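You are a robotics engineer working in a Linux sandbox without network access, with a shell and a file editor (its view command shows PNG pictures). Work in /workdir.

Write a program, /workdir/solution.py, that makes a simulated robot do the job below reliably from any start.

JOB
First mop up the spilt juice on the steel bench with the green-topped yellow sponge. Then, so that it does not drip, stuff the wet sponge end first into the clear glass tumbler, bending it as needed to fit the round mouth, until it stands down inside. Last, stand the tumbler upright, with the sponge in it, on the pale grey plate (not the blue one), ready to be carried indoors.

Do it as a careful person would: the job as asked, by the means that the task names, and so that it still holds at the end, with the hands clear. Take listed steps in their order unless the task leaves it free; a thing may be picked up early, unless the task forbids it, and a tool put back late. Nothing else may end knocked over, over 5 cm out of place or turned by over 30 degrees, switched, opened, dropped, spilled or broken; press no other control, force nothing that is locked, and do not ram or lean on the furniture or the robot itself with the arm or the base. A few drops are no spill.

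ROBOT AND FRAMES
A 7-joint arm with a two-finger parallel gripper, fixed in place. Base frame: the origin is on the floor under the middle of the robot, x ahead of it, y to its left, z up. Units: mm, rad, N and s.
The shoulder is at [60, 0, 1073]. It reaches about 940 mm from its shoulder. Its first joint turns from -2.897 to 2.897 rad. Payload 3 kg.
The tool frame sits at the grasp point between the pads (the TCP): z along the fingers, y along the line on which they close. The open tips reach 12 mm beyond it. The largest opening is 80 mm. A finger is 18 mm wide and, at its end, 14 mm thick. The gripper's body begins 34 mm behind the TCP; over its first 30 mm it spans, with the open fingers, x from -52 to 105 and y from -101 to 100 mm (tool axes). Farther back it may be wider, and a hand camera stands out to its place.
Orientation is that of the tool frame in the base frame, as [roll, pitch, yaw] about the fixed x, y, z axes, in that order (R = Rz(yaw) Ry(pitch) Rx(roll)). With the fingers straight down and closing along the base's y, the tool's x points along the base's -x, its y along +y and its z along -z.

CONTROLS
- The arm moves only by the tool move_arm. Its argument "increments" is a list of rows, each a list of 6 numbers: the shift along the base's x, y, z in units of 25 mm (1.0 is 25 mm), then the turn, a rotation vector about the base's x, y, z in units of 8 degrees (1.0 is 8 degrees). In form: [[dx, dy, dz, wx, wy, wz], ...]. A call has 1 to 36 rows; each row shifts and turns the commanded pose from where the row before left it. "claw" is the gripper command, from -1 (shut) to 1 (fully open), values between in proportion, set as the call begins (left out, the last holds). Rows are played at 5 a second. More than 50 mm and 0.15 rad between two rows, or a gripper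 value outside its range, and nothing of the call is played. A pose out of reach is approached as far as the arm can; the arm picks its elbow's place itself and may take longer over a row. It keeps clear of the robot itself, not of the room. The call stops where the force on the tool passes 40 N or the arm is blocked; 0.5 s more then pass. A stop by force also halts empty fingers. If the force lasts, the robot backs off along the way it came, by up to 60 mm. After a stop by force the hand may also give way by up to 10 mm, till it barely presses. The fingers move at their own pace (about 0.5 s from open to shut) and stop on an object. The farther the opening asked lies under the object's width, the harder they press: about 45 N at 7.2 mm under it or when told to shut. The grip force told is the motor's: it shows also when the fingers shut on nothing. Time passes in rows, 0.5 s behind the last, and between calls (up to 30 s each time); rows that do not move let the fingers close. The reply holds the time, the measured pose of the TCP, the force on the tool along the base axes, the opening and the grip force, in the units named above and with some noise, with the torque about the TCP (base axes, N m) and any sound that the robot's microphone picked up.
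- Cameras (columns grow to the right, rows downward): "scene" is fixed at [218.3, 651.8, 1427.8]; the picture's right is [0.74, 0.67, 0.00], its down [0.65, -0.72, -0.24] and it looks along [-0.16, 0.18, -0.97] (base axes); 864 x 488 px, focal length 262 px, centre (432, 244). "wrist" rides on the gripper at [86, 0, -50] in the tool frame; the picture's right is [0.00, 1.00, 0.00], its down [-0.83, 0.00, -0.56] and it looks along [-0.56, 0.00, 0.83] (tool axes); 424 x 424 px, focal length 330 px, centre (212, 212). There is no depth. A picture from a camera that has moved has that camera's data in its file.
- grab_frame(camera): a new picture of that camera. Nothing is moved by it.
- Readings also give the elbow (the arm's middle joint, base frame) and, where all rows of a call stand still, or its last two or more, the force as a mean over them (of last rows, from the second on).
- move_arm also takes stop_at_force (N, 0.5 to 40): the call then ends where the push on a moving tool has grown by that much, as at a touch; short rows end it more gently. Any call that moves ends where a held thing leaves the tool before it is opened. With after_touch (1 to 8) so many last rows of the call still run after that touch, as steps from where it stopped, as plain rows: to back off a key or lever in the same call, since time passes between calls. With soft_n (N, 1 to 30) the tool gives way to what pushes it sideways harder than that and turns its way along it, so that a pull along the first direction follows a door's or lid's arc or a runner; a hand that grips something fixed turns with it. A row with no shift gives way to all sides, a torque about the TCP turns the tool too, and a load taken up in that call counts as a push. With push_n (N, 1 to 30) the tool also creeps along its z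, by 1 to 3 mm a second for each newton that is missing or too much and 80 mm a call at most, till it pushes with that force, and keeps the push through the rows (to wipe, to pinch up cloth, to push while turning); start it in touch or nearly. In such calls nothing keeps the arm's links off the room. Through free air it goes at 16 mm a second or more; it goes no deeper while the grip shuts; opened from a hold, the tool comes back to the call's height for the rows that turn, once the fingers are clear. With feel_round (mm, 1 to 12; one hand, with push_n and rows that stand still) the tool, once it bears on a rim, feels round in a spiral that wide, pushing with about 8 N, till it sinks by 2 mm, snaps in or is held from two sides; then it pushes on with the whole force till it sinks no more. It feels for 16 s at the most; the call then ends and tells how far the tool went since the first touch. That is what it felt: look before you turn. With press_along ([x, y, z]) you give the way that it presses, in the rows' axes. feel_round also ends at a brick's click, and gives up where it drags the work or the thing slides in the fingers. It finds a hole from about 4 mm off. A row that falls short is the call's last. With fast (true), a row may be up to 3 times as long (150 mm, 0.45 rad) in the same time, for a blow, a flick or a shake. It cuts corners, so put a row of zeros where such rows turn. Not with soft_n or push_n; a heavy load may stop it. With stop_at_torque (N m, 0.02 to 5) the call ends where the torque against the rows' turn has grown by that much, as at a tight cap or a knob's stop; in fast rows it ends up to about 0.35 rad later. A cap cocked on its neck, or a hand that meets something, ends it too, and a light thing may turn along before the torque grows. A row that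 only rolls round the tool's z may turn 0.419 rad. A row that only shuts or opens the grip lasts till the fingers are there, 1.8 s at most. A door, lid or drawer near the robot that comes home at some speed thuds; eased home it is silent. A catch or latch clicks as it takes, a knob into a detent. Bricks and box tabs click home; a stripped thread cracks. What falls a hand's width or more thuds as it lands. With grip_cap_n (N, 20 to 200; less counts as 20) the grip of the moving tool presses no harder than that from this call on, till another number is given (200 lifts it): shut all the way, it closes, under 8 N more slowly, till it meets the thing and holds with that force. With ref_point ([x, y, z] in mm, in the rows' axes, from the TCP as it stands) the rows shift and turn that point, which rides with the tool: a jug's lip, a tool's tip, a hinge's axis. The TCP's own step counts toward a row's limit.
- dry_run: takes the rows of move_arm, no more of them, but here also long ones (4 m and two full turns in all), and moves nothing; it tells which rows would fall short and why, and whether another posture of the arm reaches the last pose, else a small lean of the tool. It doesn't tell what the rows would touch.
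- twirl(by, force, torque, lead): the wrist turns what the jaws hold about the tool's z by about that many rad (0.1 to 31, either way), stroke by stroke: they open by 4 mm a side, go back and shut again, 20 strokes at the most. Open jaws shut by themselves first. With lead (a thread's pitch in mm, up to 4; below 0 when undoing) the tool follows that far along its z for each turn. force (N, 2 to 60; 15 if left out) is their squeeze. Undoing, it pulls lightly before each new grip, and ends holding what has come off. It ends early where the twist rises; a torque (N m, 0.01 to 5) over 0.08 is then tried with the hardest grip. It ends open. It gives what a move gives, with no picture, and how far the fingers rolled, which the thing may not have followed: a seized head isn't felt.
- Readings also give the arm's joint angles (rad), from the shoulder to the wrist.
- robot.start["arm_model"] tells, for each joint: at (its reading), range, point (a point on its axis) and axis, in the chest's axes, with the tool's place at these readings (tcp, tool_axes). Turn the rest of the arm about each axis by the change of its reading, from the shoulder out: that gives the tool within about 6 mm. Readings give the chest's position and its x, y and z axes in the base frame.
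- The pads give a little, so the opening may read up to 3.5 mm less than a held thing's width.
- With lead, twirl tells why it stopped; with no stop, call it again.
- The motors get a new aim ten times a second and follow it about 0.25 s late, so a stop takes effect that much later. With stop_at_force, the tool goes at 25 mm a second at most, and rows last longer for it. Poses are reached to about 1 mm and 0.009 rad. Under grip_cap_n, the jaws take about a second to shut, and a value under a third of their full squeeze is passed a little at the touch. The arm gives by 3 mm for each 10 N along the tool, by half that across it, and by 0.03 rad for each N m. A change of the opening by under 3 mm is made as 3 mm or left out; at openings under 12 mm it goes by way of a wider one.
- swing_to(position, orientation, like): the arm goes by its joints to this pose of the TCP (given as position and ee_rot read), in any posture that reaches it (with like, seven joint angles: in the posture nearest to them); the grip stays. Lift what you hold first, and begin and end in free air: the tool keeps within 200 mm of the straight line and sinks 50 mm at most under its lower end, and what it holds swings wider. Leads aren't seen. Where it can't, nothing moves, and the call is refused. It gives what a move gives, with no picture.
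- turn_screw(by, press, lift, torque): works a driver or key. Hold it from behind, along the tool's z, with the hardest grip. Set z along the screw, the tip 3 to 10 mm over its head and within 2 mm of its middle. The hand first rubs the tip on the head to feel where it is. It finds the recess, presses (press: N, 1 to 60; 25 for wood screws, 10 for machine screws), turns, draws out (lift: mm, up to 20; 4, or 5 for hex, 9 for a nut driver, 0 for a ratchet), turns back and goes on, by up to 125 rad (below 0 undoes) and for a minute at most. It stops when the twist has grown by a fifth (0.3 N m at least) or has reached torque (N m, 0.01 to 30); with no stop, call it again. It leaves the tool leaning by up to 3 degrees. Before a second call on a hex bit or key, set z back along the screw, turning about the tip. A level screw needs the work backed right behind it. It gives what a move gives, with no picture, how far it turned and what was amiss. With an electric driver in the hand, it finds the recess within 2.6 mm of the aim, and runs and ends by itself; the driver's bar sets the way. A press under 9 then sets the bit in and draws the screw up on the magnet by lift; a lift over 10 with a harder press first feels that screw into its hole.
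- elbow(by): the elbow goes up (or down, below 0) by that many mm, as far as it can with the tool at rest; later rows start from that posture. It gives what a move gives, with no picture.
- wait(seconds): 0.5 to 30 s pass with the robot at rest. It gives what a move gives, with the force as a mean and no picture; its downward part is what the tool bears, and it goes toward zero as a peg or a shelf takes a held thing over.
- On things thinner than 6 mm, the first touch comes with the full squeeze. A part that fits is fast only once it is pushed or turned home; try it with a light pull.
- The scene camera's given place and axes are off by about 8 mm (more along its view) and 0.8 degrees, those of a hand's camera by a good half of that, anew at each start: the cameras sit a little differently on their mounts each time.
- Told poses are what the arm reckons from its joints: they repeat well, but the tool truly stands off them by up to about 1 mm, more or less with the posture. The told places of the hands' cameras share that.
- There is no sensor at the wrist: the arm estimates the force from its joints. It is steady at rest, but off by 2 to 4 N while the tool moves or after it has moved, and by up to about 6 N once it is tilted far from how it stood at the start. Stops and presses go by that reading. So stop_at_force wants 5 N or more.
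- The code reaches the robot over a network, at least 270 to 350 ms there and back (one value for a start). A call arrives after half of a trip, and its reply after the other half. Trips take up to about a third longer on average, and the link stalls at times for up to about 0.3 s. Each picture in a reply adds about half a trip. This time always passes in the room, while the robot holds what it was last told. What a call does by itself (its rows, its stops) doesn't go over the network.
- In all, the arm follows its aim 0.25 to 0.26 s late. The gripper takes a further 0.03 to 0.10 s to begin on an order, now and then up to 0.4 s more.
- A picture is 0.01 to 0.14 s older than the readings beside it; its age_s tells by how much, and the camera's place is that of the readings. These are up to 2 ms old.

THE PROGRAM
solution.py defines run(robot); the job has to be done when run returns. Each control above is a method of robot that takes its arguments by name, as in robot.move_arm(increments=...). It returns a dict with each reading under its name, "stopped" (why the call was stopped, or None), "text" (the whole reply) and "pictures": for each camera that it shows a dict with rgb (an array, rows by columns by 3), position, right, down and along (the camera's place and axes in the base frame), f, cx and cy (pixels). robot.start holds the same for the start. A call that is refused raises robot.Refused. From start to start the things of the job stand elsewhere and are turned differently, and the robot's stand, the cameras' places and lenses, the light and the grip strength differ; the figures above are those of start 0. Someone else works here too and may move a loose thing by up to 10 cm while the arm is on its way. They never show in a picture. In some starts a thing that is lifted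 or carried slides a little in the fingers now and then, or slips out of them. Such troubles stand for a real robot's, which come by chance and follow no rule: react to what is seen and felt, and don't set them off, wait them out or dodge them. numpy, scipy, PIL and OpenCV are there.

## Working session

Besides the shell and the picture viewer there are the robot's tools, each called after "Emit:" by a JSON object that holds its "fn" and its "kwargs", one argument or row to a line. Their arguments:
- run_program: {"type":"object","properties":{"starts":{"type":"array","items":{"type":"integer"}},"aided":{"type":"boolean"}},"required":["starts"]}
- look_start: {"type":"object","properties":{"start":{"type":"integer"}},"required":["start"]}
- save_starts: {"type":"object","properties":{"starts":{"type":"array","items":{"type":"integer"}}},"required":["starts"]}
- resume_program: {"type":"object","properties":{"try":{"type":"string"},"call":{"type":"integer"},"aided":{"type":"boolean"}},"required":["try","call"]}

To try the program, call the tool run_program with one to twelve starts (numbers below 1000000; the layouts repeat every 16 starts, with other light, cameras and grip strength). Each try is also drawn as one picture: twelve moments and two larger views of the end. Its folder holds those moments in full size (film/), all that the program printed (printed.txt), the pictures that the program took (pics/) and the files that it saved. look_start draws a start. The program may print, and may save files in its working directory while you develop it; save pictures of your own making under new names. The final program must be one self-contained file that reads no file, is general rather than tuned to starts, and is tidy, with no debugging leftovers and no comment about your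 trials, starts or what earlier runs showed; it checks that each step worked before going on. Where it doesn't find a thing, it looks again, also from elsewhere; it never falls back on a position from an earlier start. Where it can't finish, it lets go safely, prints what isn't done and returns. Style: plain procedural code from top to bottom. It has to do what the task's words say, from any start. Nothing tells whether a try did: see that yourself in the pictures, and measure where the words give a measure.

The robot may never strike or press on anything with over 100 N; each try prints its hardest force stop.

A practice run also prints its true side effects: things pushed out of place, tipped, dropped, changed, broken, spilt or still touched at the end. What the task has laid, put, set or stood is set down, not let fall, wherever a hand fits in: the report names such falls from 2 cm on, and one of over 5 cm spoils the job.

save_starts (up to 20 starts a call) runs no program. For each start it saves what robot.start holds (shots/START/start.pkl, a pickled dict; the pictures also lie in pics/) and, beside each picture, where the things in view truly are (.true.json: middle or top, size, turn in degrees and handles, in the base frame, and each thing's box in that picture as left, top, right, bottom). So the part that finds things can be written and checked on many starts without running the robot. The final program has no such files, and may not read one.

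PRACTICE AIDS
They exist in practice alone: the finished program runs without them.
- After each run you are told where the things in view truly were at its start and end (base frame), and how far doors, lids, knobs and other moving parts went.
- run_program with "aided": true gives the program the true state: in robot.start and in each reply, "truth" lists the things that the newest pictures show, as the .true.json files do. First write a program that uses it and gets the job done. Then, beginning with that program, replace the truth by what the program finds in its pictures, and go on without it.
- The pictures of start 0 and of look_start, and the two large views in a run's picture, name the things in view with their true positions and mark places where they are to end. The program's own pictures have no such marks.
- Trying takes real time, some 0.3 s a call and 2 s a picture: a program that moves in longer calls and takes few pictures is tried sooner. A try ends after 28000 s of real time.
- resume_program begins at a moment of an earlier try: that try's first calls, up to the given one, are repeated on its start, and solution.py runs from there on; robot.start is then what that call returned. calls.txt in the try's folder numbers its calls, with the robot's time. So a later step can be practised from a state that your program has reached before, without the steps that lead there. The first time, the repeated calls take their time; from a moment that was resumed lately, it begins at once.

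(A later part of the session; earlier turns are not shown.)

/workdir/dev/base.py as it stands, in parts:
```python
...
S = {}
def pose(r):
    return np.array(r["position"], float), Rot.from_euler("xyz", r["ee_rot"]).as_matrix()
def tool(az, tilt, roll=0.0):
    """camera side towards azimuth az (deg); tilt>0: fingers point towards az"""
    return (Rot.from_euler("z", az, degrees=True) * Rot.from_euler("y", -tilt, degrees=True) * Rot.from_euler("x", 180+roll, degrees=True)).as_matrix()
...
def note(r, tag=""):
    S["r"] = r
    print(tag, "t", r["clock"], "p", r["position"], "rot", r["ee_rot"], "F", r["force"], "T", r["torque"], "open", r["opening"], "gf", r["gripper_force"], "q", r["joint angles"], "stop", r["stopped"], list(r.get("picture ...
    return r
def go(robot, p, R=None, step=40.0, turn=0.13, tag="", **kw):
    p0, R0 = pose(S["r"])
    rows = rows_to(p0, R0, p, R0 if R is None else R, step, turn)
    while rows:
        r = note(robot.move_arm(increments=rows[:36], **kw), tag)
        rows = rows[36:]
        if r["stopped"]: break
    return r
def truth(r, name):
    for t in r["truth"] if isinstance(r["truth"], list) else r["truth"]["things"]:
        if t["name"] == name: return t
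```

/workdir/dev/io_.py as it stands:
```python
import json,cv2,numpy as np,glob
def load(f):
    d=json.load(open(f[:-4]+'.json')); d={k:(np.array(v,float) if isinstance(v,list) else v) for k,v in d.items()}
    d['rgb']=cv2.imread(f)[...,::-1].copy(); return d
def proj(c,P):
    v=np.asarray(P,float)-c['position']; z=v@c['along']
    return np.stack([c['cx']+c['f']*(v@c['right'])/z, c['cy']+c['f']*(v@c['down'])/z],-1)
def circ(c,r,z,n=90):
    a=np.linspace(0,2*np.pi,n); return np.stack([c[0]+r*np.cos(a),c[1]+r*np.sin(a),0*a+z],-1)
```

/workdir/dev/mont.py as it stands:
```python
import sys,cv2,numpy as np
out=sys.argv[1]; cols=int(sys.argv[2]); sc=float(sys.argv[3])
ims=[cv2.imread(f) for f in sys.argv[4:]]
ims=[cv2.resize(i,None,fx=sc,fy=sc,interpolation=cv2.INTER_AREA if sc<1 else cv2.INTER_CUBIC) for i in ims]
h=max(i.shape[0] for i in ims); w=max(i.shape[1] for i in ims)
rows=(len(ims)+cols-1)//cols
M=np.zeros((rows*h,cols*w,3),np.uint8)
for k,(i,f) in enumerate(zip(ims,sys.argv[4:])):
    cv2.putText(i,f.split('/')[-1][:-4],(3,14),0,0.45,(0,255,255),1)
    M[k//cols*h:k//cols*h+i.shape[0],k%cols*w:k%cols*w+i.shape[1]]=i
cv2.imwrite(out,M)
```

View /workdir/pics/m.png

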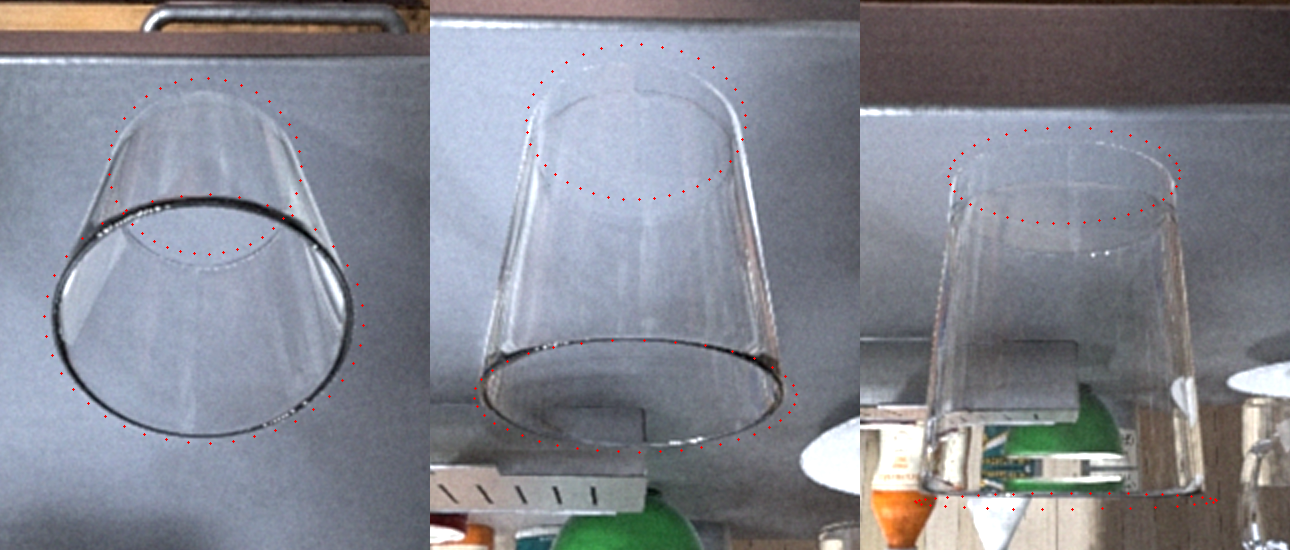

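Emit:
{"fn": "run_program", "kwargs": {
  "starts": [13],
  "aided": true
}}

```text
start 13: the program ran to its end; ended at 25 s after 23 calls; force stops 0; side effects: sponge is still touched; picture: runs/003_start13/film.png
truly, at the start (base frame, mm): sponge middle [451.0, 536.0, 876.0]; glass top [283.0, 487.0, 872.0], turned 103.0 degrees; tumbler middle [283.0, 487.0, 906.0], turned 103.0 degrees; serving plate middle [30.0, 750.0, 872.0], turned 0.0 degrees; smoker box lid middle [380.0, 786.0, 908.0], turned to -0.0 degrees (shut 0.0, open 110.0)
truly, at the end (base frame, mm): sponge middle [98.0, 539.0, 1015.0]; serving plate middle [30.0, 750.0, 872.0], turned 0.0 degrees; smoker box lid middle [380.0, 786.0, 908.0], turned to -0.0 degrees (shut 0.0, open 110.0); smoker box middle [380.0, 790.0, 883.0], turned 0.0 degrees
truly, parts that move: smoker box lid turns from 0 (shut) to 110 (open) degrees: -0 at the start, -0 to -0 on the way, -0 at the end
.0, 564.0, 889.0], [407.0, 504.0, 889.0], [497.0, 508.0, 889.0]], 'top_z': 892.0}
    {'name': 'tumbler', 'centre': [283.0, 487.0, 906.0], 'size': [80.0, 78.0, 92.0], 'yaw': 103.0, 'tilt': 0, 'foot_top_z': [860.0, 952.0]}
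 t 13.3 p [481.6, 536.8, 879.6] rot [-3.142, -0.696, -3.093] F [0.3, -1.6, -0.1] T [0.18, 0.01, 0.2] open 49.0 gf 4.7 q [0.721, 1.051, 0.093, 0.932, 0.368, 1.696, 0.686] stop stopped in row 3: the held thing left the tool; the commanded pose is now the measured one []
   sponge {'centre': [450.0, 535.0, 876.0], 'corners': [[494.0, 562.0, 863.0], [404.0, 564.0, 889.0], [406.0, 503.0, 889.0], [496.0, 512.0, 863.0]], 'top_z': 892.0}
    {'name': 'tumbler', 'centre': [283.0, 487.0, 906.0], 'size': [80.0, 78.0, 92.0], 'yaw': 103.0, 'tilt': 0, 'foot_top_z': [860.0, 952.0]}
 t 15.3 p [481.7, 536.8, 879.7] rot [-3.142, -0.696, -3.093] F [0.3, -1.5, -0.1] T [0.17, 0.0, 0.21] open 45.4 gf 5.3 q [0.721, 1.051, 0.094, 0.93, 0.368, 1.696, 0.686] stop None []
   sponge {'centre': [450.0, 535.0, 876.0], 'corners': [[494.0, 561.0, 864.0], [404.0, 564.0, 889.0], [406.0, 503.0, 889.0], [496.0, 513.0, 864.0]], 'top_z': 893.0}
    {'name': 'tumbler', 'centre': [283.0, 487.0, 906.0], 'size': [80.0, 78.0, 92.0], 'yaw': 103.0, 'tilt': 0, 'foot_top_z': [860.0, 952.0]}
 t 17.2 p [480.9, 537.8, 908.9] rot [3.142, -0.694, -3.093] F [-0.1, -0.8, -0.7] T [0.08, -0.02, -0.01] open 45.0 gf 5.7 q [0.717, 1.014, 0.098, 0.925, 0.37, 1.737, 0.705] stop None []
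   sponge {'centre': [449.0, 536.0, 905.0], 'corners': [[493.0, 563.0, 893.0], [403.0, 565.0, 917.0], [405.0, 504.0, 917.0], [495.0, 513.0, 893.0]], 'top_z': 921.0}
    {'name': 'tumbler', 'centre': [283.0, 487.0, 906.0], 'size': [80.0, 78.0, 92.0], 'yaw': 103.0, 'tilt': 0, 'foot_top_z': [860.0, 952.0]}
 t 19.7 p [480.6, 536.6, 1019.4] rot [3.14, -0.705, -3.102] F [1.0, 0.8, -1.8] T [-0.11, 0.15, 0.07] open 45.0 gf 5.3 q [0.698, 0.969, 0.129, 0.738, 0.387, 1.951, 0.812] stop None []
 t 21.6 p [300.3, 560.0, 1019.4] rot [3.142, -0.697, -3.102] F [-1.1, 0.6, -3.2] T [-0.07, 0.16, 0.22] open 45.0 gf 5.8 q [0.829, 0.483, 0.197, 1.567, 0.473, 1.529, 0.857] stop None []
 t 23.5 p [130.3, 539.7, 1019.4] rot [3.142, -0.693, -3.096] F [0.4, -0.2, -2.6] T [0.15, 0.26, 0.03] open 45.0 gf 5.2 q [0.937, 0.199, 0.321, 2.0, 0.607, 1.286, 0.939] stop None []
   sponge {'centre': [98.0, 539.0, 1015.0], 'corners': [[142.0, 565.0, 1004.0], [52.0, 567.0, 1027.0], [54.0, 507.0, 1027.0], [144.0, 516.0, 1004.0]], 'top_z': 1032.0}
    None
```

```bash
cd /workdir; R=runs/003_start13; grep -v "tumbler" $R/printed.txt | sed -n 5,12p | cut -c1-260; python3 dev/mont.py pics/m.png 4 0.9 $(ls $R/pics/*wrist.png | tail -8)
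```

```text
   sponge {'centre': [451.0, 536.0, 876.0], 'corners': [[495.0, 568.0, 877.0], [405.0, 564.0, 889.0], [407.0, 504.0, 863.0], [497.0, 508.0, 863.0]], 'top_z': 892.0}
 t 6.1 p [480.2, 537.6, 919.0] rot [-3.142, -0.698, -3.1] F [0.0, -0.3, 0.0] T [-0.07, -0.13, 0.1] open 79.9 gf 0.1 q [0.717, 0.997, 0.094, 0.929, 0.38, 1.747, 0.714] stop None []
   sponge {'centre': [451.0, 536.0, 876.0], 'corners': [[495.0, 568.0, 877.0], [405.0, 564.0, 889.0], [407.0, 504.0, 863.0], [497.0, 508.0, 863.0]], 'top_z': 892.0}
 t 9.0 p [481.9, 537.3, 879.6] rot [-3.142, -0.696, -3.093] F [0.1, 0.4, -0.6] T [-0.01, 0.05, 0.18] open 79.9 gf 0.0 q [0.721, 1.054, 0.094, 0.925, 0.368, 1.7, 0.686] stop None []
   sponge {'centre': [451.0, 536.0, 876.0], 'corners': [[495.0, 568.0, 877.0], [405.0, 564.0, 889.0], [407.0, 504.0, 863.0], [497.0, 508.0, 863.0]], 'top_z': 892.0}
 t 11.5 p [481.9, 537.2, 879.7] rot [-3.14, -0.696, -3.093] F [0.3, 0.1, -0.6] T [0.02, 0.06, 0.16] open 60.5 gf 1.6 q [0.721, 1.054, 0.093, 0.925, 0.368, 1.7, 0.686] stop None []
   sponge {'centre': [451.0, 536.0, 876.0], 'corners': [[495.0, 567.0, 889.0], [405.0, 564.0, 889.0], [407.0, 504.0, 889.0], [497.0, 508.0, 889.0]], 'top_z': 892.0}
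 t 13.3 p [481.6, 536.8, 879.6] rot [-3.142, -0.696, -3.093] F [0.3, -1.6, -0.1] T [0.18, 0.01, 0.2] open 49.0 gf 4.7 q [0.721, 1.051, 0.093, 0.932, 0.368, 1.696, 0.686] stop stopped in row 3: the held thing left the tool; the commanded pose is now the measure
```

View /workdir/pics/m.png

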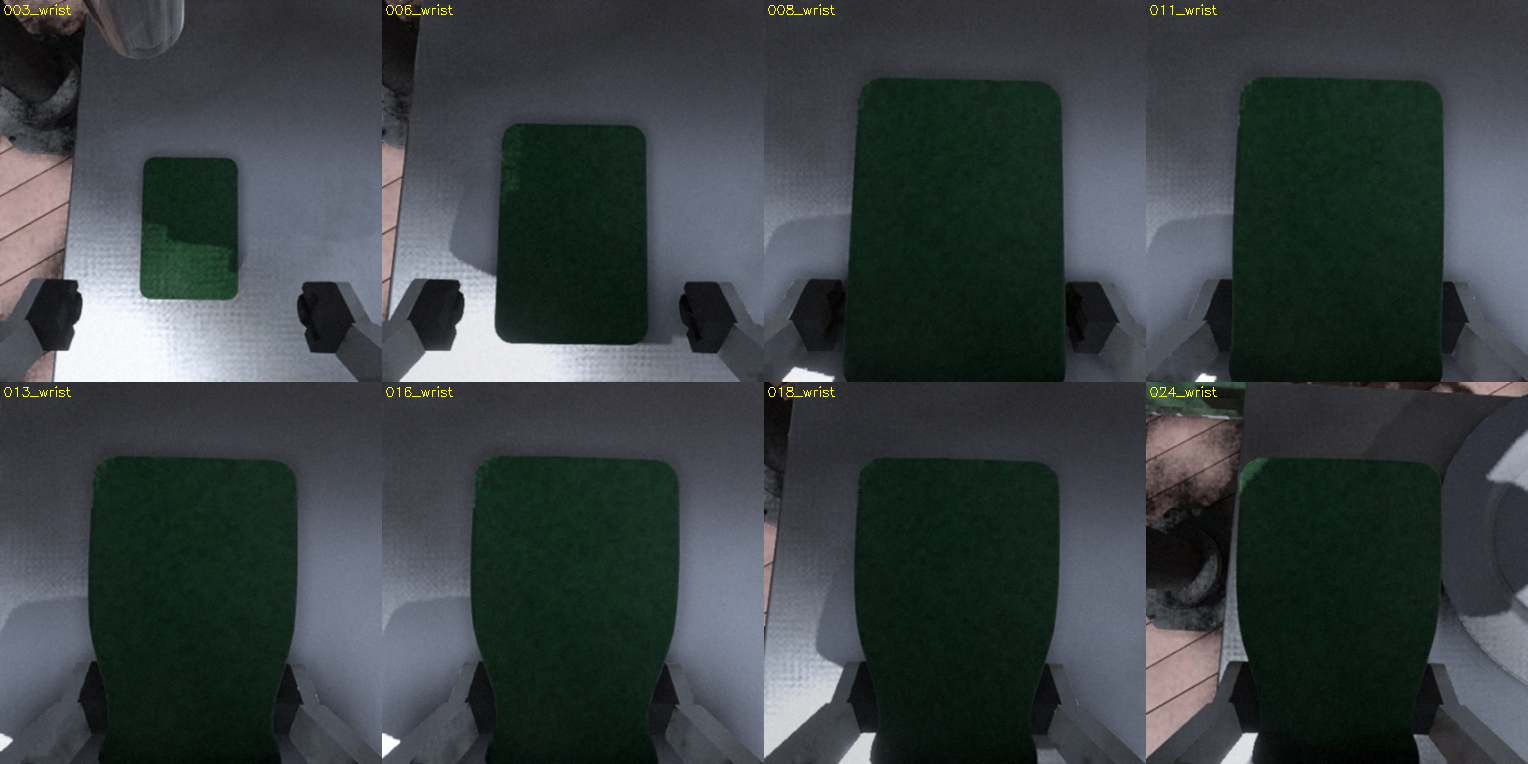

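```bash
cd /workdir; cat >> dev/io_.py <<'EOF'
def topview(c,z,x0,x1,y0,y1,s):
    X,Y=np.meshgrid(np.arange(x0,x1,s),np.arange(y1,y0,-s))
    uv=proj(c,np.stack([X,Y,0*X+z],-1)).astype(np.float32)
    return cv2.remap(c['rgb'],uv[...,0]-0.5,uv[...,1]-0.5,cv2.INTER_LINEAR)
EOF
python3 - <<'EOF'
import sys,pickle; sys.path.insert(0,'dev')
from io_ import *
out=[]
for s in range(16):
    c=pickle.load(open(f'shots/{s}/start.pkl','rb'))['pictures']['scene']
    im=topview(c,860,-200,880,330,1050,2.7)
    for x in range(-200,880,100): cv2.line(im,(int((x+200)/2.7),0),(int((x+200)/2.7),4),(255,255,0))
    cv2.putText(im,str(s),(3,20),0,0.7,(255,255,0),2)
    out.append(im)
cv2.imwrite('pics/m.png',np.vstack([np.hstack(out[4*i:4*i+4]) for i in range(4)])[...,::-1])
c=load('runs/002_start13/pics/016_wrist.png')
c=pickle.load(open(f'shots/13/start.pkl','rb'))['pictures']['scene']
im=topview(c,860,0,200,430,630,1).astype(int)
m=(im[...,0]-im[...,2])>25
m[170:]=0
yy,xx=np.nonzero(m); print(xx.min(),xx.max(),630-yy.max(),630-yy.min())
EOF
```

```text
70 139 509 570
```

View /workdir/pics/m.png

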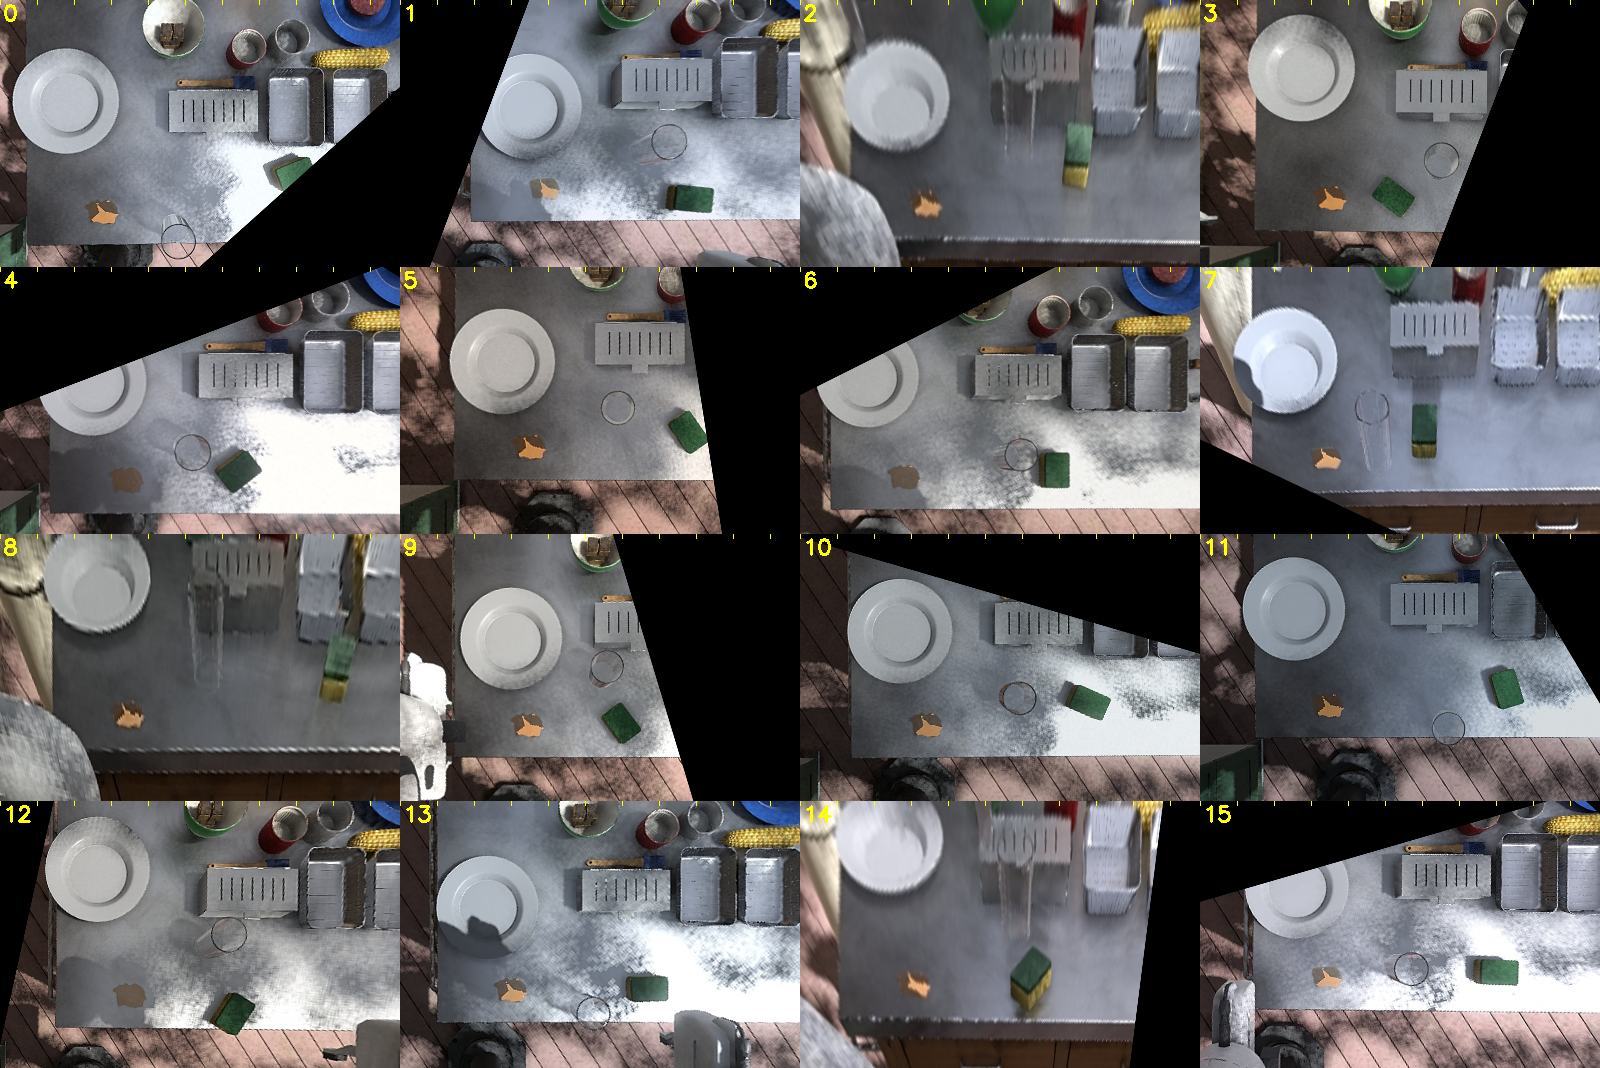

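```bash
cd /workdir; cat >> dev/base.py <<'EOF'
def sp(r):
    t = truth(r, "sponge"); print("   sponge", t and (t["centre"], t["corners"], t["top_z"])); return t
def pic(robot, cams=("wrist", "scene")):
    for c in cams: r = robot.grab_frame(camera=c)
    if "truth" in r:
        sp(r); t = truth(r, "tumbler"); print("   tumbler", t and (t["centre"], t["tilt"], t["yaw"]), [t["name"] for t in r["truth"]])
    return r
def hold(robot, o, n=3, **kw):
    return note(robot.move_arm(increments=[[0]*6]*n, claw=o/40-1, **kw), "claw")
EOF
cat > dev/e3.py <<'EOF'
def run(robot):
    note(robot.start)
    R = tool(182.5, 40)
    def look():
        p, _ = pose(S["r"])
        go(robot, [p[0], p[1], 930], R)
        go(robot, [200, 540, 1000], tool(182.5, 55))
        pic(robot)
        go(robot, [135, 540, 920], R)
    go(robot, [135, 540, 920], R)
    look()
    go(robot, [135, 540, 879], R, step=10)
    note(robot.wait(seconds=1)); pic(robot, ("wrist",))
    look()
    go(robot, [135, 540, 876.5], R, step=10)
    note(robot.wait(seconds=1)); pic(robot, ("wrist",))
    look()
    go(robot, [135, 540, 876.5], R, step=10)
    go(robot, [95, 540, 876.5], R, step=10)
    go(robot, [175, 540, 876.5], R, step=10)
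    pic(robot, ("wrist",))
    look()
EOF
cat dev/base.py dev/e3.py > solution.py
```

```text
(no output)
```

Emit:
{"fn": "resume_program", "kwargs": {
  "try": "runs/003_start13",
  "call": 23,
  "aided": true
}}

```text
start 13: the program ran to its end; ended at 60 s after 31 calls; force stops 0; side effects: sponge is still touched; picture: runs/004_start13/film.png
truly, at the start (base frame, mm): sponge middle [451.0, 536.0, 876.0]; glass top [283.0, 487.0, 872.0], turned 103.0 degrees; tumbler middle [283.0, 487.0, 906.0], turned 103.0 degrees; serving plate middle [30.0, 750.0, 872.0], turned 0.0 degrees; smoker box lid middle [380.0, 786.0, 908.0], turned to -0.0 degrees (shut 0.0, open 110.0)
truly, at the end (base frame, mm): sponge middle [103.0, 539.0, 916.0]; serving plate middle [30.0, 750.0, 872.0], turned 0.0 degrees; smoker box lid middle [380.0, 786.0, 908.0], turned to -0.0 degrees (shut 0.0, open 110.0); smoker box middle [380.0, 790.0, 883.0], turned 0.0 degrees; pastry brush middle [400.0, 872.0, 866.0], turned 0.0 degrees
truly, parts that move: smoker box lid turns from 0 (shut) to 110 (open) degrees: -0 at the start, -0 to -0 on the way, -0 at the end
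, [58.0, 507.0, 864.0], [148.0, 515.0, 887.0]], 893.0)
   tumbler None ['sponge', 'serving plate', 'smoker box lid', 'smoker box', 'pastry brush']
 t 45.1 p [134.7, 539.3, 928.1] rot [3.14, -0.705, -3.096] F [0.7, -2.3, -2.2] T [0.05, 0.29, -0.15] open 45.0 gf 5.6 q [0.977, 0.344, 0.284, 2.047, 0.627, 1.127, 0.833] stop None []
 t 46.5 p [200.1, 539.8, 1000.2] rot [3.138, -0.96, -3.095] F [-0.9, -1.3, -2.0] T [0.0, 0.12, -0.07] open 45.0 gf 5.4 q [0.826, 0.41, 0.262, 1.812, 0.691, 1.529, 0.799] stop None []
   sponge ([168.0, 539.0, 1004.0], [[215.0, 564.0, 1006.0], [121.0, 567.0, 1002.0], [123.0, 507.0, 1002.0], [216.0, 517.0, 1006.0]], 1030.0)
   tumbler None ['sponge', 'serving plate', 'smoker box lid', 'smoker box', 'pastry brush']
 t 48.8 p [134.8, 540.8, 920.4] rot [-3.136, -0.7, -3.103] F [0.5, -0.3, -1.5] T [0.1, 0.16, 0.17] open 45.0 gf 5.5 q [0.97, 0.363, 0.295, 2.042, 0.616, 1.112, 0.84] stop None []
 t 50.6 p [134.8, 540.0, 877.5] rot [3.14, -0.693, -3.098] F [-2.5, -0.3, 3.4] T [0.1, -0.14, 0.22] open 45.4 gf 6.1 q [0.976, 0.442, 0.297, 2.051, 0.618, 1.028, 0.794] stop None []
 t 52.2 p [95.5, 539.5, 877.1] rot [-3.138, -0.698, -3.102] F [2.3, -2.1, 3.0] T [0.08, 0.11, 0.0] open 45.4 gf 5.5 q [1.037, 0.417, 0.304, 2.096, 0.668, 0.986, 0.813] stop None []
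 t 54.6 p [173.3, 540.7, 876.1] rot [3.14, -0.7, -3.096] F [-2.0, -1.2, -0.2] T [-0.02, -0.03, 0.01] open 45.0 gf 5.6 q [0.956, 0.476, 0.248, 1.986, 0.592, 1.089, 0.764] stop None []
   sponge ([140.0, 539.0, 877.0], [[185.0, 567.0, 886.0], [94.0, 568.0, 865.0], [96.0, 508.0, 866.0], [186.0, 516.0, 886.0]], 894.0)
   tumbler None ['sponge', 'serving plate', 'smoker box lid', 'smoker box', 'pastry brush', 'hickory chunk']
 t 56.3 p [174.3, 540.5, 928.5] rot [3.14, -0.699, -3.098] F [-1.2, -0.2, -1.1] T [-0.11, -0.05, 0.08] open 45.0 gf 5.6 q [0.941, 0.38, 0.255, 1.983, 0.583, 1.178, 0.813] stop None []
 t 57.7 p [199.6, 539.7, 999.6] rot [-3.141, -0.962, -3.098] F [1.4, -1.5, -1.7] T [0.02, 0.24, 0.03] open 45.0 gf 5.3 q [0.822, 0.412, 0.267, 1.812, 0.689, 1.529, 0.801] stop None []
   sponge ([168.0, 538.0, 1004.0], [[214.0, 563.0, 1006.0], [120.0, 567.0, 1002.0], [122.0, 506.0, 1003.0], [215.0, 516.0, 1006.0]], 1030.0)
   tumbler None ['sponge', 'serving plate', 'smoker box lid', 'smoker box', 'pastry brush']
 t 60.1 p [135.5, 540.4, 921.2] rot [-3.138, -0.696, -3.098] F [-0.9, -1.0, -2.0] T [-0.07, 0.03, 0.08] open 45.0 gf 5.2 q [0.967, 0.361, 0.298, 2.042, 0.611, 1.112, 0.838] stop None []
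```

```bash
cd /workdir; R=runs/004_start13; ls $R/pics/*.png; cat > dev/tv.py <<'EOF'
import sys; sys.path.insert(0,'dev')
from io_ import *
x,y,h,s=map(float,sys.argv[1:5]); cols=int(sys.argv[5])
ims=[topview(load(f),860,x-h,x+h,y-h,y+h,s) for f in sys.argv[6:]]
for i,f in zip(ims,sys.argv[6:]): cv2.putText(i,f.split('/')[-1][:-4],(3,14),0,0.45,(255,255,0),1)
while len(ims)%cols: ims.append(0*ims[0])
cv2.imwrite('pics/m.png',np.vstack([np.hstack(ims[i:i+cols]) for i in range(0,len(ims),cols)])[...,::-1])
EOF
python3 dev/tv.py 105 540 90 0.7 5 $R/pics/*scene.png
```

```text
runs/004_start13/pics/028_scene.png
runs/004_start13/pics/032_wrist.png
runs/004_start13/pics/033_scene.png
runs/004_start13/pics/038_wrist.png
runs/004_start13/pics/041_wrist.png
runs/004_start13/pics/042_scene.png
runs/004_start13/pics/047_wrist.png
runs/004_start13/pics/050_wrist.png
runs/004_start13/pics/051_scene.png
runs/004_start13/pics/057_wrist.png
runs/004_start13/pics/060_wrist.png
runs/004_start13/pics/061_scene.png
```

View /workdir/pics/m.png

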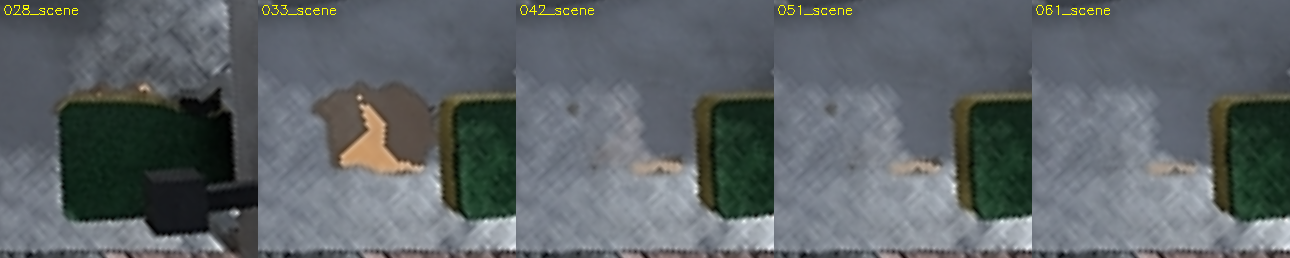

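```bash
cd /workdir; cat > dev/e4.py <<'EOF'
def run(robot):
    note(robot.start)
    az = 182.5
    go(robot, [150, 520, 1070], tool(az, 40))
    R = tool(az, -47)
    go(robot, [279, 487, 1070], R)
    r = pic(robot)
    t = truth(r, "sponge"); C = np.array(t["corners"]); p, _ = pose(S["r"])
    d = np.array([283, 487, 0]) - [t["centre"][0], t["centre"][1], 0]
    p = p + d
    for z in (1040, 1030, 1020, 1010, 995, 980, 968):
        go(robot, [p[0], p[1], z], R, step=4)
        note(robot.wait(seconds=0.5))
        pic(robot, ("wrist",))
    hold(robot, 80)
    pic(robot)
    p, _ = pose(S["r"])
    go(robot, p - 50 * R[:, 2] + [0, 0, 10], R, step=10)
    pic(robot)
EOF
cat dev/base.py dev/e4.py > solution.py
```

```text
(no output)
```

Emit:
{"fn": "resume_program", "kwargs": {
  "try": "runs/003_start13",
  "call": 23,
  "aided": true
}}

```text
start 13: the program ran to its end; ended at 60 s after 31 calls; force stops 0; side effects: none; picture: runs/005_start13/film.png
truly, at the start (base frame, mm): sponge middle [451.0, 536.0, 876.0]; glass top [283.0, 487.0, 872.0], turned 103.0 degrees; tumbler middle [283.0, 487.0, 906.0], turned 103.0 degrees; serving plate middle [30.0, 750.0, 872.0], turned 0.0 degrees; smoker box lid middle [380.0, 786.0, 908.0], turned to -0.0 degrees (shut 0.0, open 110.0)
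truly, at the end (base frame, mm): sponge middle [283.0, 487.0, 937.0]; glass top [283.0, 487.0, 872.0], turned 103.0 degrees; tumbler middle [283.0, 487.0, 906.0], turned 103.0 degrees; serving plate middle [30.0, 750.0, 872.0], turned 0.0 degrees; smoker box lid middle [380.0, 786.0, 908.0], turned to -0.0 degrees (shut 0.0, open 110.0); smoker box middle [380.0, 790.0, 883.0], turned 0.0 degrees; pastry brush middle [400.0, 872.0, 866.0], turned 0.0 degrees
truly, parts that move: smoker box lid turns from 0 (shut) to 110 (open) degrees: -0 at the start, -0 to -0 on the way, -0 at the end
e []
   sponge ([284.0, 487.0, 963.0], [[296.0, 519.0, 944.0], [266.0, 518.0, 943.0], [269.0, 455.0, 944.0], [299.0, 456.0, 942.0]], 1012.0)
   tumbler ([283.0, 487.0, 906.0], 0, 103.0) ['sponge', 'tumbler', 'serving plate', 'smoker box lid', 'smoker box', 'pastry brush']
 t 49.5 p [281.0, 487.7, 979.3] rot [-3.138, 0.818, -3.093] F [-1.9, -0.7, -3.6] T [-0.08, -0.54, -0.15] open 45.0 gf 5.2 q [2.512, 0.162, -1.22, 2.356, -1.03, 0.745, 2.063] stop None []
 t 50.8 p [281.0, 487.7, 979.3] rot [-3.137, 0.818, -3.093] F [-2.1, -0.6, -3.6] T [-0.08, -0.56, -0.15] open 45.0 gf 5.5 q [2.51, 0.162, -1.22, 2.356, -1.03, 0.747, 2.063] stop None []
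   sponge ([284.0, 487.0, 948.0], [[296.0, 519.0, 940.0], [266.0, 517.0, 928.0], [270.0, 455.0, 929.0], [299.0, 457.0, 942.0]], 996.0)
   tumbler ([283.0, 487.0, 906.0], 0, 103.0) ['sponge', 'glass', 'tumbler', 'serving plate', 'smoker box lid', 'smoker box', 'pastry brush']
 t 52.6 p [280.6, 486.5, 967.7] rot [3.138, 0.825, -3.098] F [-1.0, -1.3, -2.5] T [-0.16, -0.48, -0.08] open 45.0 gf 4.8 q [2.531, 0.23, -1.248, 2.37, -1.002, 0.684, 2.073] stop None []
 t 54.0 p [280.6, 486.6, 967.8] rot [3.138, 0.825, -3.098] F [-0.9, -1.6, -2.5] T [-0.13, -0.46, -0.06] open 45.0 gf 5.4 q [2.531, 0.23, -1.248, 2.37, -1.002, 0.684, 2.073] stop None []
   sponge ([283.0, 487.0, 936.0], [[296.0, 519.0, 930.0], [266.0, 516.0, 917.0], [270.0, 455.0, 930.0], [299.0, 457.0, 931.0]], 984.0)
   tumbler ([283.0, 487.0, 906.0], 0, 103.0) ['sponge', 'glass', 'tumbler', 'serving plate', 'smoker box lid', 'smoker box', 'pastry brush']
claw t 56.0 p [280.6, 486.6, 967.8] rot [3.138, 0.825, -3.098] F [-1.0, -1.6, -2.9] T [-0.13, -0.45, -0.06] open 79.9 gf 0.0 q [2.531, 0.23, -1.248, 2.37, -1.002, 0.684, 2.073] stop None []
   sponge ([283.0, 487.0, 937.0], [[297.0, 519.0, 970.0], [266.0, 517.0, 932.0], [271.0, 454.0, 945.0], [302.0, 456.0, 971.0]], 985.0)
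   tumbler ([283.0, 487.0, 906.0], 0, 103.0) ['sponge', 'glass', 'tumbler', 'serving plate', 'smoker box lid', 'smoker box', 'pastry brush']
 t 58.8 p [255.2, 486.9, 998.7] rot [-3.138, 0.817, -3.099] F [-2.3, -0.8, -3.6] T [-0.26, -0.64, -0.07] open 79.9 gf 0.0 q [2.852, 0.089, -1.489, 2.36, -1.021, 0.857, 2.066] stop None []
   sponge ([283.0, 487.0, 937.0], [[297.0, 519.0, 970.0], [266.0, 517.0, 932.0], [271.0, 454.0, 945.0], [302.0, 456.0, 971.0]], 985.0)
   tumbler ([283.0, 487.0, 906.0], 0, 103.0) ['sponge', 'glass', 'tumbler', 'serving plate', 'smoker box lid', 'smoker box', 'pastry brush']
```

```bash
cd /workdir; R=runs/005_start13; python3 dev/mont.py pics/m.png 5 0.75 $(ls $R/pics/*wrist.png | tail -10);  grep -A0 "^ t" $R/printed.txt | cut -c1-110 | awk 'NR%2==1'
```

```text
 t 24.2 p [130.0, 539.9, 1019.8] rot [-3.142, -0.695, -3.094] F [-0.5, -0.1, -2.2] T [0.14, 0.09, 0.1] open 45
 t 28.8 p [279.8, 487.4, 1070.4] rot [-3.141, 0.824, -3.095] F [-3.9, -0.7, -3.4] T [-0.17, -0.6, -0.14] open 
 t 32.1 p [280.5, 486.9, 1039.6] rot [-3.141, 0.822, -3.095] F [-0.7, -1.4, -3.9] T [-0.14, -0.4, -0.05] open 
--
 t 36.6 p [280.4, 487.2, 1030.4] rot [3.131, 0.817, -3.11] F [-2.7, -1.4, -1.7] T [-0.07, -0.33, 0.05] open 45
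 t 38.5 p [281.3, 487.0, 1019.4] rot [-3.135, 0.817, -3.089] F [-1.5, -1.4, -2.0] T [-0.18, -0.36, -0.1] open 
--
 t 42.9 p [280.6, 487.7, 1010.1] rot [3.141, 0.824, -3.104] F [-0.7, -0.2, -2.9] T [-0.4, -0.39, -0.13] open 4
 t 46.1 p [280.3, 487.3, 995.7] rot [-3.138, 0.819, -3.091] F [-1.1, -0.5, -4.7] T [-0.13, -0.61, -0.16] open 
--
 t 50.8 p [281.0, 487.7, 979.3] rot [-3.137, 0.818, -3.093] F [-2.1, -0.6, -3.6] T [-0.08, -0.56, -0.15] open 
 t 52.6 p [280.6, 486.5, 967.7] rot [3.138, 0.825, -3.098] F [-1.0, -1.3, -2.5] T [-0.16, -0.48, -0.08] open 4
--
```

View /workdir/pics/m.png

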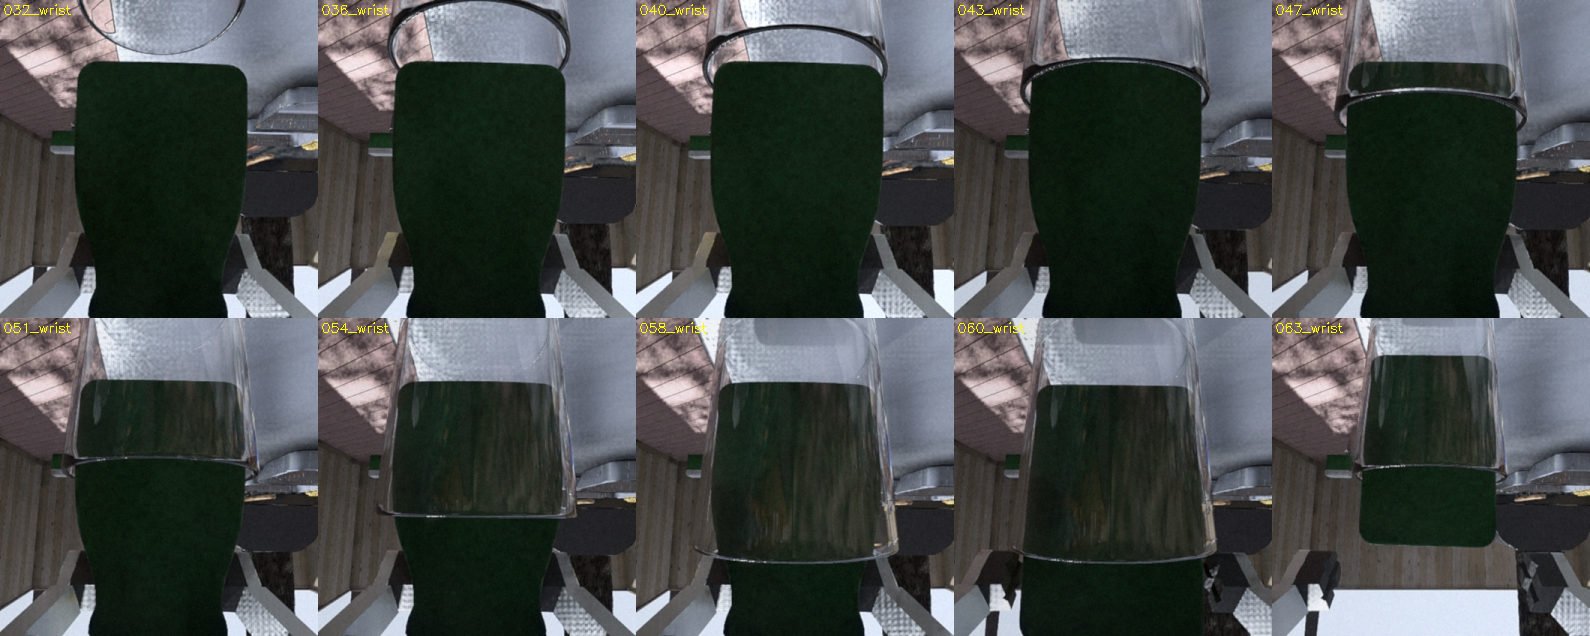

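```bash
cd /workdir; cat > dev/e5.py <<'EOF'
def run(robot):
    note(robot.start)
    R = tool(182.5, 0)
    go(robot, [260, 487, 1030], tool(182.5, -30))
    go(robot, [283, 487, 1030], R, claw=20/40-1)
    pic(robot, ("wrist",))
    for z in (990, 980, 972):
        go(robot, [283, 487, z], R, step=4)
        note(robot.wait(seconds=0.5))
        pic(robot, ("wrist",))
    go(robot, [283, 487, 1020], R, step=10)
    pic(robot, ("wrist",))
    R = tool(272.5, 0)
    go(robot, [283+38, 488.6, 1000], R, claw=16/40-1)
    pic(robot, ("wrist",))
    go(robot, [283+38, 488.6, 940], R, step=5, stop_at_force=10)
    pic(robot, ("wrist",))
    go(robot, [283+36, 488.6, 940], R, step=5)
    hold(robot, 0, 6)
    pic(robot, ("wrist",))
    go(robot, [283+36, 488.6, 980], R, step=5)
    note(robot.wait(seconds=2))
    pic(robot, ("wrist",))
    go(robot, [30+36, 751.6, 980], R, step=20)
    pic(robot, ("wrist",))
    go(robot, [30+36, 751.6, 945], R, step=3, stop_at_force=6)
    pic(robot, ("wrist",))
    hold(robot, 16, 4)
    p, _ = pose(S["r"])
    go(robot, p + [2, 0, 0], R, step=8)
    go(robot, p + [2, 0, 90], R, step=8)
    pic(robot)
EOF
cat dev/base.py dev/e5.py > solution.py; tail -2 runs/005_start13/calls.txt
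```

```text
53 59.0 s grab_frame
54 59.5 s grab_frame
```

Emit:
{"fn": "resume_program", "kwargs": {
  "try": "runs/005_start13",
  "call": 54,
  "aided": true
}}

```text
start 13: the program ran to its end; ended at 110 s after 33 calls; force stops 0; side effects: none; picture: runs/006_start13/film.png
truly, at the start (base frame, mm): sponge middle [451.0, 536.0, 876.0]; glass top [283.0, 487.0, 872.0], turned 103.0 degrees; tumbler middle [283.0, 487.0, 906.0], turned 103.0 degrees; serving plate middle [30.0, 750.0, 872.0], turned 0.0 degrees; smoker box lid middle [380.0, 786.0, 908.0], turned to -0.0 degrees (shut 0.0, open 110.0)
truly, at the end (base frame, mm): sponge middle [30.0, 750.0, 925.0]; tumbler middle [31.0, 750.0, 912.0], turned 101.0 degrees; serving plate middle [30.0, 750.0, 872.0], turned 0.0 degrees; hickory chunk middle [265.0, 990.0, 898.0], turned 90.0 degrees; smoker box lid middle [380.0, 786.0, 908.0], turned to -0.0 degrees (shut 0.0, open 110.0); hickory chunk middle [280.0, 975.0, 878.0], turned 0.0 degrees; wood chunk bowl middle [280.0, 990.0, 894.0], turned 0.0 degrees; smoker box middle [380.0, 790.0, 883.0], turned 0.0 degrees; hickory chunk middle [295.0, 991.0, 898.0], turned 90.0 degrees; pastry brush middle [400.0, 872.0, 866.0], turned 0.0 degrees; water jug middle [10.0, 1140.0, 965.0], turned -40.0 degrees
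truly, parts that move: smoker box lid turns from 0 (shut) to 110 (open) degrees: -0 at the start, -0 to -0 on the way, -0 at the end; left bench drawer slides from 0 (shut) to 380 (open) mm: 0 at the start, 0 to 0 on the way, 0 at the end
.234, 0.859, -0.688] stop None []
   sponge ([284.0, 487.0, 950.0], [[295.0, 520.0, 980.0], [264.0, 516.0, 971.0], [271.0, 454.0, 971.0], [304.0, 459.0, 919.0]], 999.0)
   tumbler ([285.0, 487.0, 940.0], 4, 101.0) ['sponge', 'tumbler', 'serving plate', 'smoker box lid', 'left bench drawer', 'smoker box', 'pastry brush', 'clean foil pan']
 t 98.7 p [67.8, 750.7, 980.9] rot [3.142, -0.002, -1.526] F [-0.9, -2.5, -4.6] T [0.13, -0.11, -0.01] open 4.7 gf 40.2 q [1.967, 0.85, -0.651, 1.175, 0.496, 1.272, -0.274] stop None []
   sponge ([31.0, 749.0, 955.0], [[42.0, 782.0, 984.0], [10.0, 777.0, 962.0], [19.0, 715.0, 976.0], [50.0, 719.0, 983.0]], 1003.0)
   tumbler ([32.0, 749.0, 944.0], 3, 101.0) ['sponge', 'glass', 'tumbler', 'serving plate', 'hickory chunk', 'smoker box lid', 'hickory chunk', 'wood chunk bowl', 'smoker box', 'hickory chunk', 'pastry brush', 'water jug', 'grease can']
 t 102.7 p [65.7, 752.6, 950.4] rot [3.138, -0.002, -1.524] F [-2.2, -0.8, -1.0] T [-0.19, -0.24, -0.12] open 4.7 gf 40.0 q [1.977, 0.89, -0.658, 1.192, 0.534, 1.227, -0.29] stop stopped in row 12: the force on the tool changed by as much as was asked; the commanded pose now lies on the row's line, as far along as the tool got []
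   sponge ([31.0, 751.0, 924.0], [[42.0, 784.0, 953.0], [9.0, 779.0, 931.0], [18.0, 717.0, 945.0], [49.0, 721.0, 952.0]], 973.0)
   tumbler ([31.0, 750.0, 914.0], 3, 102.0) ['sponge', 'glass', 'tumbler', 'serving plate', 'hickory chunk', 'hickory chunk', 'smoker box lid', 'wood chunk bowl', 'smoker box', 'hickory chunk', 'pastry brush', 'water jug', 'grease can']
claw t 105.0 p [66.2, 752.0, 951.4] rot [-3.137, 0.001, -1.526] F [-0.4, 0.0, -0.7] T [-0.05, -0.15, -0.05] open 15.5 gf 0.0 q [1.984, 0.887, -0.663, 1.203, 0.527, 1.218, -0.286] stop None []
 t 106.0 p [68.5, 752.3, 951.2] rot [3.138, -0.002, -1.527] F [-1.3, -1.0, 0.4] T [-0.15, -0.23, 0.01] open 15.5 gf 0.1 q [1.974, 0.888, -0.658, 1.194, 0.532, 1.227, -0.291] stop None []
 t 109.2 p [67.7, 751.5, 1039.0] rot [3.14, -0.003, -1.527] F [-2.7, -1.3, -2.9] T [0.1, -0.4, 0.05] open 15.8 gf 0.0 q [1.936, 0.822, -0.653, 1.058, 0.469, 1.401, -0.246] stop None []
   sponge ([30.0, 750.0, 925.0], [[40.0, 784.0, 932.0], [10.0, 779.0, 958.0], [19.0, 717.0, 959.0], [50.0, 722.0, 920.0]], 973.0)
   tumbler ([31.0, 750.0, 912.0], 0, 101.0) ['sponge', 'tumbler', 'serving plate', 'hickory chunk', 'smoker box lid', 'hickory chunk', 'wood chunk bowl', 'smoker box', 'hickory chunk', 'pastry brush', 'water jug']
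```

```bash
cd /workdir; R=runs/006_start13; python3 dev/mont.py pics/m.png 6 0.62 $(ls $R/pics/*wrist.png | tail -12);  sed -E 's/\[\[.*\]\], //; s/ \[.sponge.*//; s/ q \[.*\] stop/ stop/; s/rot \[[^]]*\] //' $R/printed.txt | cut -c1-130 | head -52 | tail -48
```

```text
 t 59.5 p [255.2, 486.8, 998.6] F [-2.4, -0.8, -3.6] T [-0.25, -0.65, -0.07] open 79.9 gf 0.0 stop None ['scene']
 t 61.1 p [259.8, 487.4, 1030.0] F [-2.5, -0.8, -3.9] T [-0.17, -0.61, -0.26] open 79.9 gf 0.2 stop None []
 t 63.1 p [282.3, 487.6, 1030.1] F [-2.3, -1.0, -1.0] T [0.0, -0.15, 0.01] open 20.5 gf 0.0 stop None []
   sponge ([283.0, 487.0, 937.0], 985.0)
   tumbler ([283.0, 487.0, 906.0], 0, 103.0)
 t 66.5 p [283.4, 485.8, 990.2] F [-0.7, -0.2, -1.3] T [-0.05, -0.09, 0.19] open 20.5 gf 0.0 stop None []
 t 67.8 p [283.3, 485.9, 990.4] F [-0.7, -0.3, -1.4] T [-0.04, -0.1, 0.19] open 20.5 gf 0.1 stop None []
   sponge ([284.0, 487.0, 931.0], 978.0)
   tumbler ([283.0, 487.0, 906.0], 0, 103.0)
 t 69.7 p [283.4, 486.4, 979.7] F [-1.1, -0.9, 0.9] T [-0.2, -0.27, 0.1] open 20.5 gf 0.1 stop None []
 t 71.0 p [283.3, 486.4, 979.9] F [-1.1, -1.0, 0.9] T [-0.2, -0.28, 0.1] open 20.5 gf 0.0 stop None []
   sponge ([284.0, 487.0, 921.0], 968.0)
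   tumbler ([283.0, 487.0, 906.0], 0, 103.0)
 t 72.7 p [283.2, 487.6, 973.3] F [-1.1, -0.9, 1.4] T [-0.05, -0.07, 0.05] open 20.5 gf 0.0 stop None []
 t 74.0 p [283.2, 487.8, 973.0] F [-1.5, -0.4, 2.7] T [-0.14, -0.12, -0.02] open 20.5 gf 0.0 stop None []
   sponge ([284.0, 487.0, 917.0], 962.0)
   tumbler ([283.0, 487.0, 906.0], 0, 103.0)
 t 76.2 p [282.7, 486.8, 1019.6] F [-2.1, -1.1, -2.7] T [0.04, -0.3, -0.07] open 20.5 gf 0.1 stop None []
   sponge ([284.0, 487.0, 920.0], 967.0)
   tumbler ([283.0, 487.0, 906.0], 0, 103.0)
 t 80.1 p [320.6, 488.3, 999.4] F [-1.6, -0.3, -2.1] T [0.04, -0.13, -0.04] open 16.6 gf 0.1 stop None []
   sponge ([284.0, 487.0, 920.0], 967.0)
   tumbler ([283.0, 487.0, 906.0], 0, 103.0)
 t 83.9 p [321.5, 488.7, 952.4] F [-3.0, 0.5, 2.2] T [-0.22, -0.18, -0.03] open 16.6 gf 0.0 stop stopped in row 12: the force on t
   sponge ([279.0, 487.0, 915.0], 965.0)
   tumbler ([279.0, 487.0, 906.0], 0, 101.0)
 t 85.7 p [318.7, 488.6, 940.6] F [-2.2, 1.1, 5.4] T [-0.19, 0.05, 0.0] open 16.6 gf 0.1 stop None []
claw t 88.0 p [318.0, 488.0, 941.3] F [-0.7, 0.0, 5.1] T [-0.13, 0.59, -0.1] open 5.0 gf 40.0 stop None []
   sponge ([282.0, 486.0, 917.0], 966.0)
   tumbler ([281.0, 486.0, 906.0], 1, 102.0)
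 t 90.8 p [318.9, 488.6, 976.8] F [-1.6, -0.8, -3.9] T [-0.13, -0.29, -0.01] open 4.7 gf 39.8 stop None []
 t 93.6 p [318.8, 488.7, 976.7] F [-1.6, -0.8, -3.8] T [-0.13, -0.29, -0.02] open 4.7 gf 39.7 stop None []
   sponge ([284.0, 487.0, 950.0], 999.0)
   tumbler ([285.0, 487.0, 940.0], 4, 101.0)
 t 98.7 p [67.8, 750.7, 980.9] F [-0.9, -2.5, -4.6] T [0.13, -0.11, -0.01] open 4.7 gf 40.2 stop None []
   sponge ([31.0, 749.0, 955.0], 1003.0)
   tumbler ([32.0, 749.0, 944.0], 3, 101.0)
 t 102.7 p [65.7, 752.6, 950.4] F [-2.2, -0.8, -1.0] T [-0.19, -0.24, -0.12] open 4.7 gf 40.0 stop stopped in row 12: the force on
   sponge ([31.0, 751.0, 924.0], 973.0)
   tumbler ([31.0, 750.0, 914.0], 3, 102.0)
claw t 105.0 p [66.2, 752.0, 951.4] F [-0.4, 0.0, -0.7] T [-0.05, -0.15, -0.05] open 15.5 gf 0.0 stop None []
 t 106.0 p [68.5, 752.3, 951.2] F [-1.3, -1.0, 0.4] T [-0.15, -0.23, 0.01] open 15.5 gf 0.1 stop None []
 t 109.2 p [67.7, 751.5, 1039.0] F [-2.7, -1.3, -2.9] T [0.1, -0.4, 0.05] open 15.8 gf 0.0 stop None []
   sponge ([30.0, 750.0, 925.0], 973.0)
   tumbler ([31.0, 750.0, 912.0], 0, 101.0)
```

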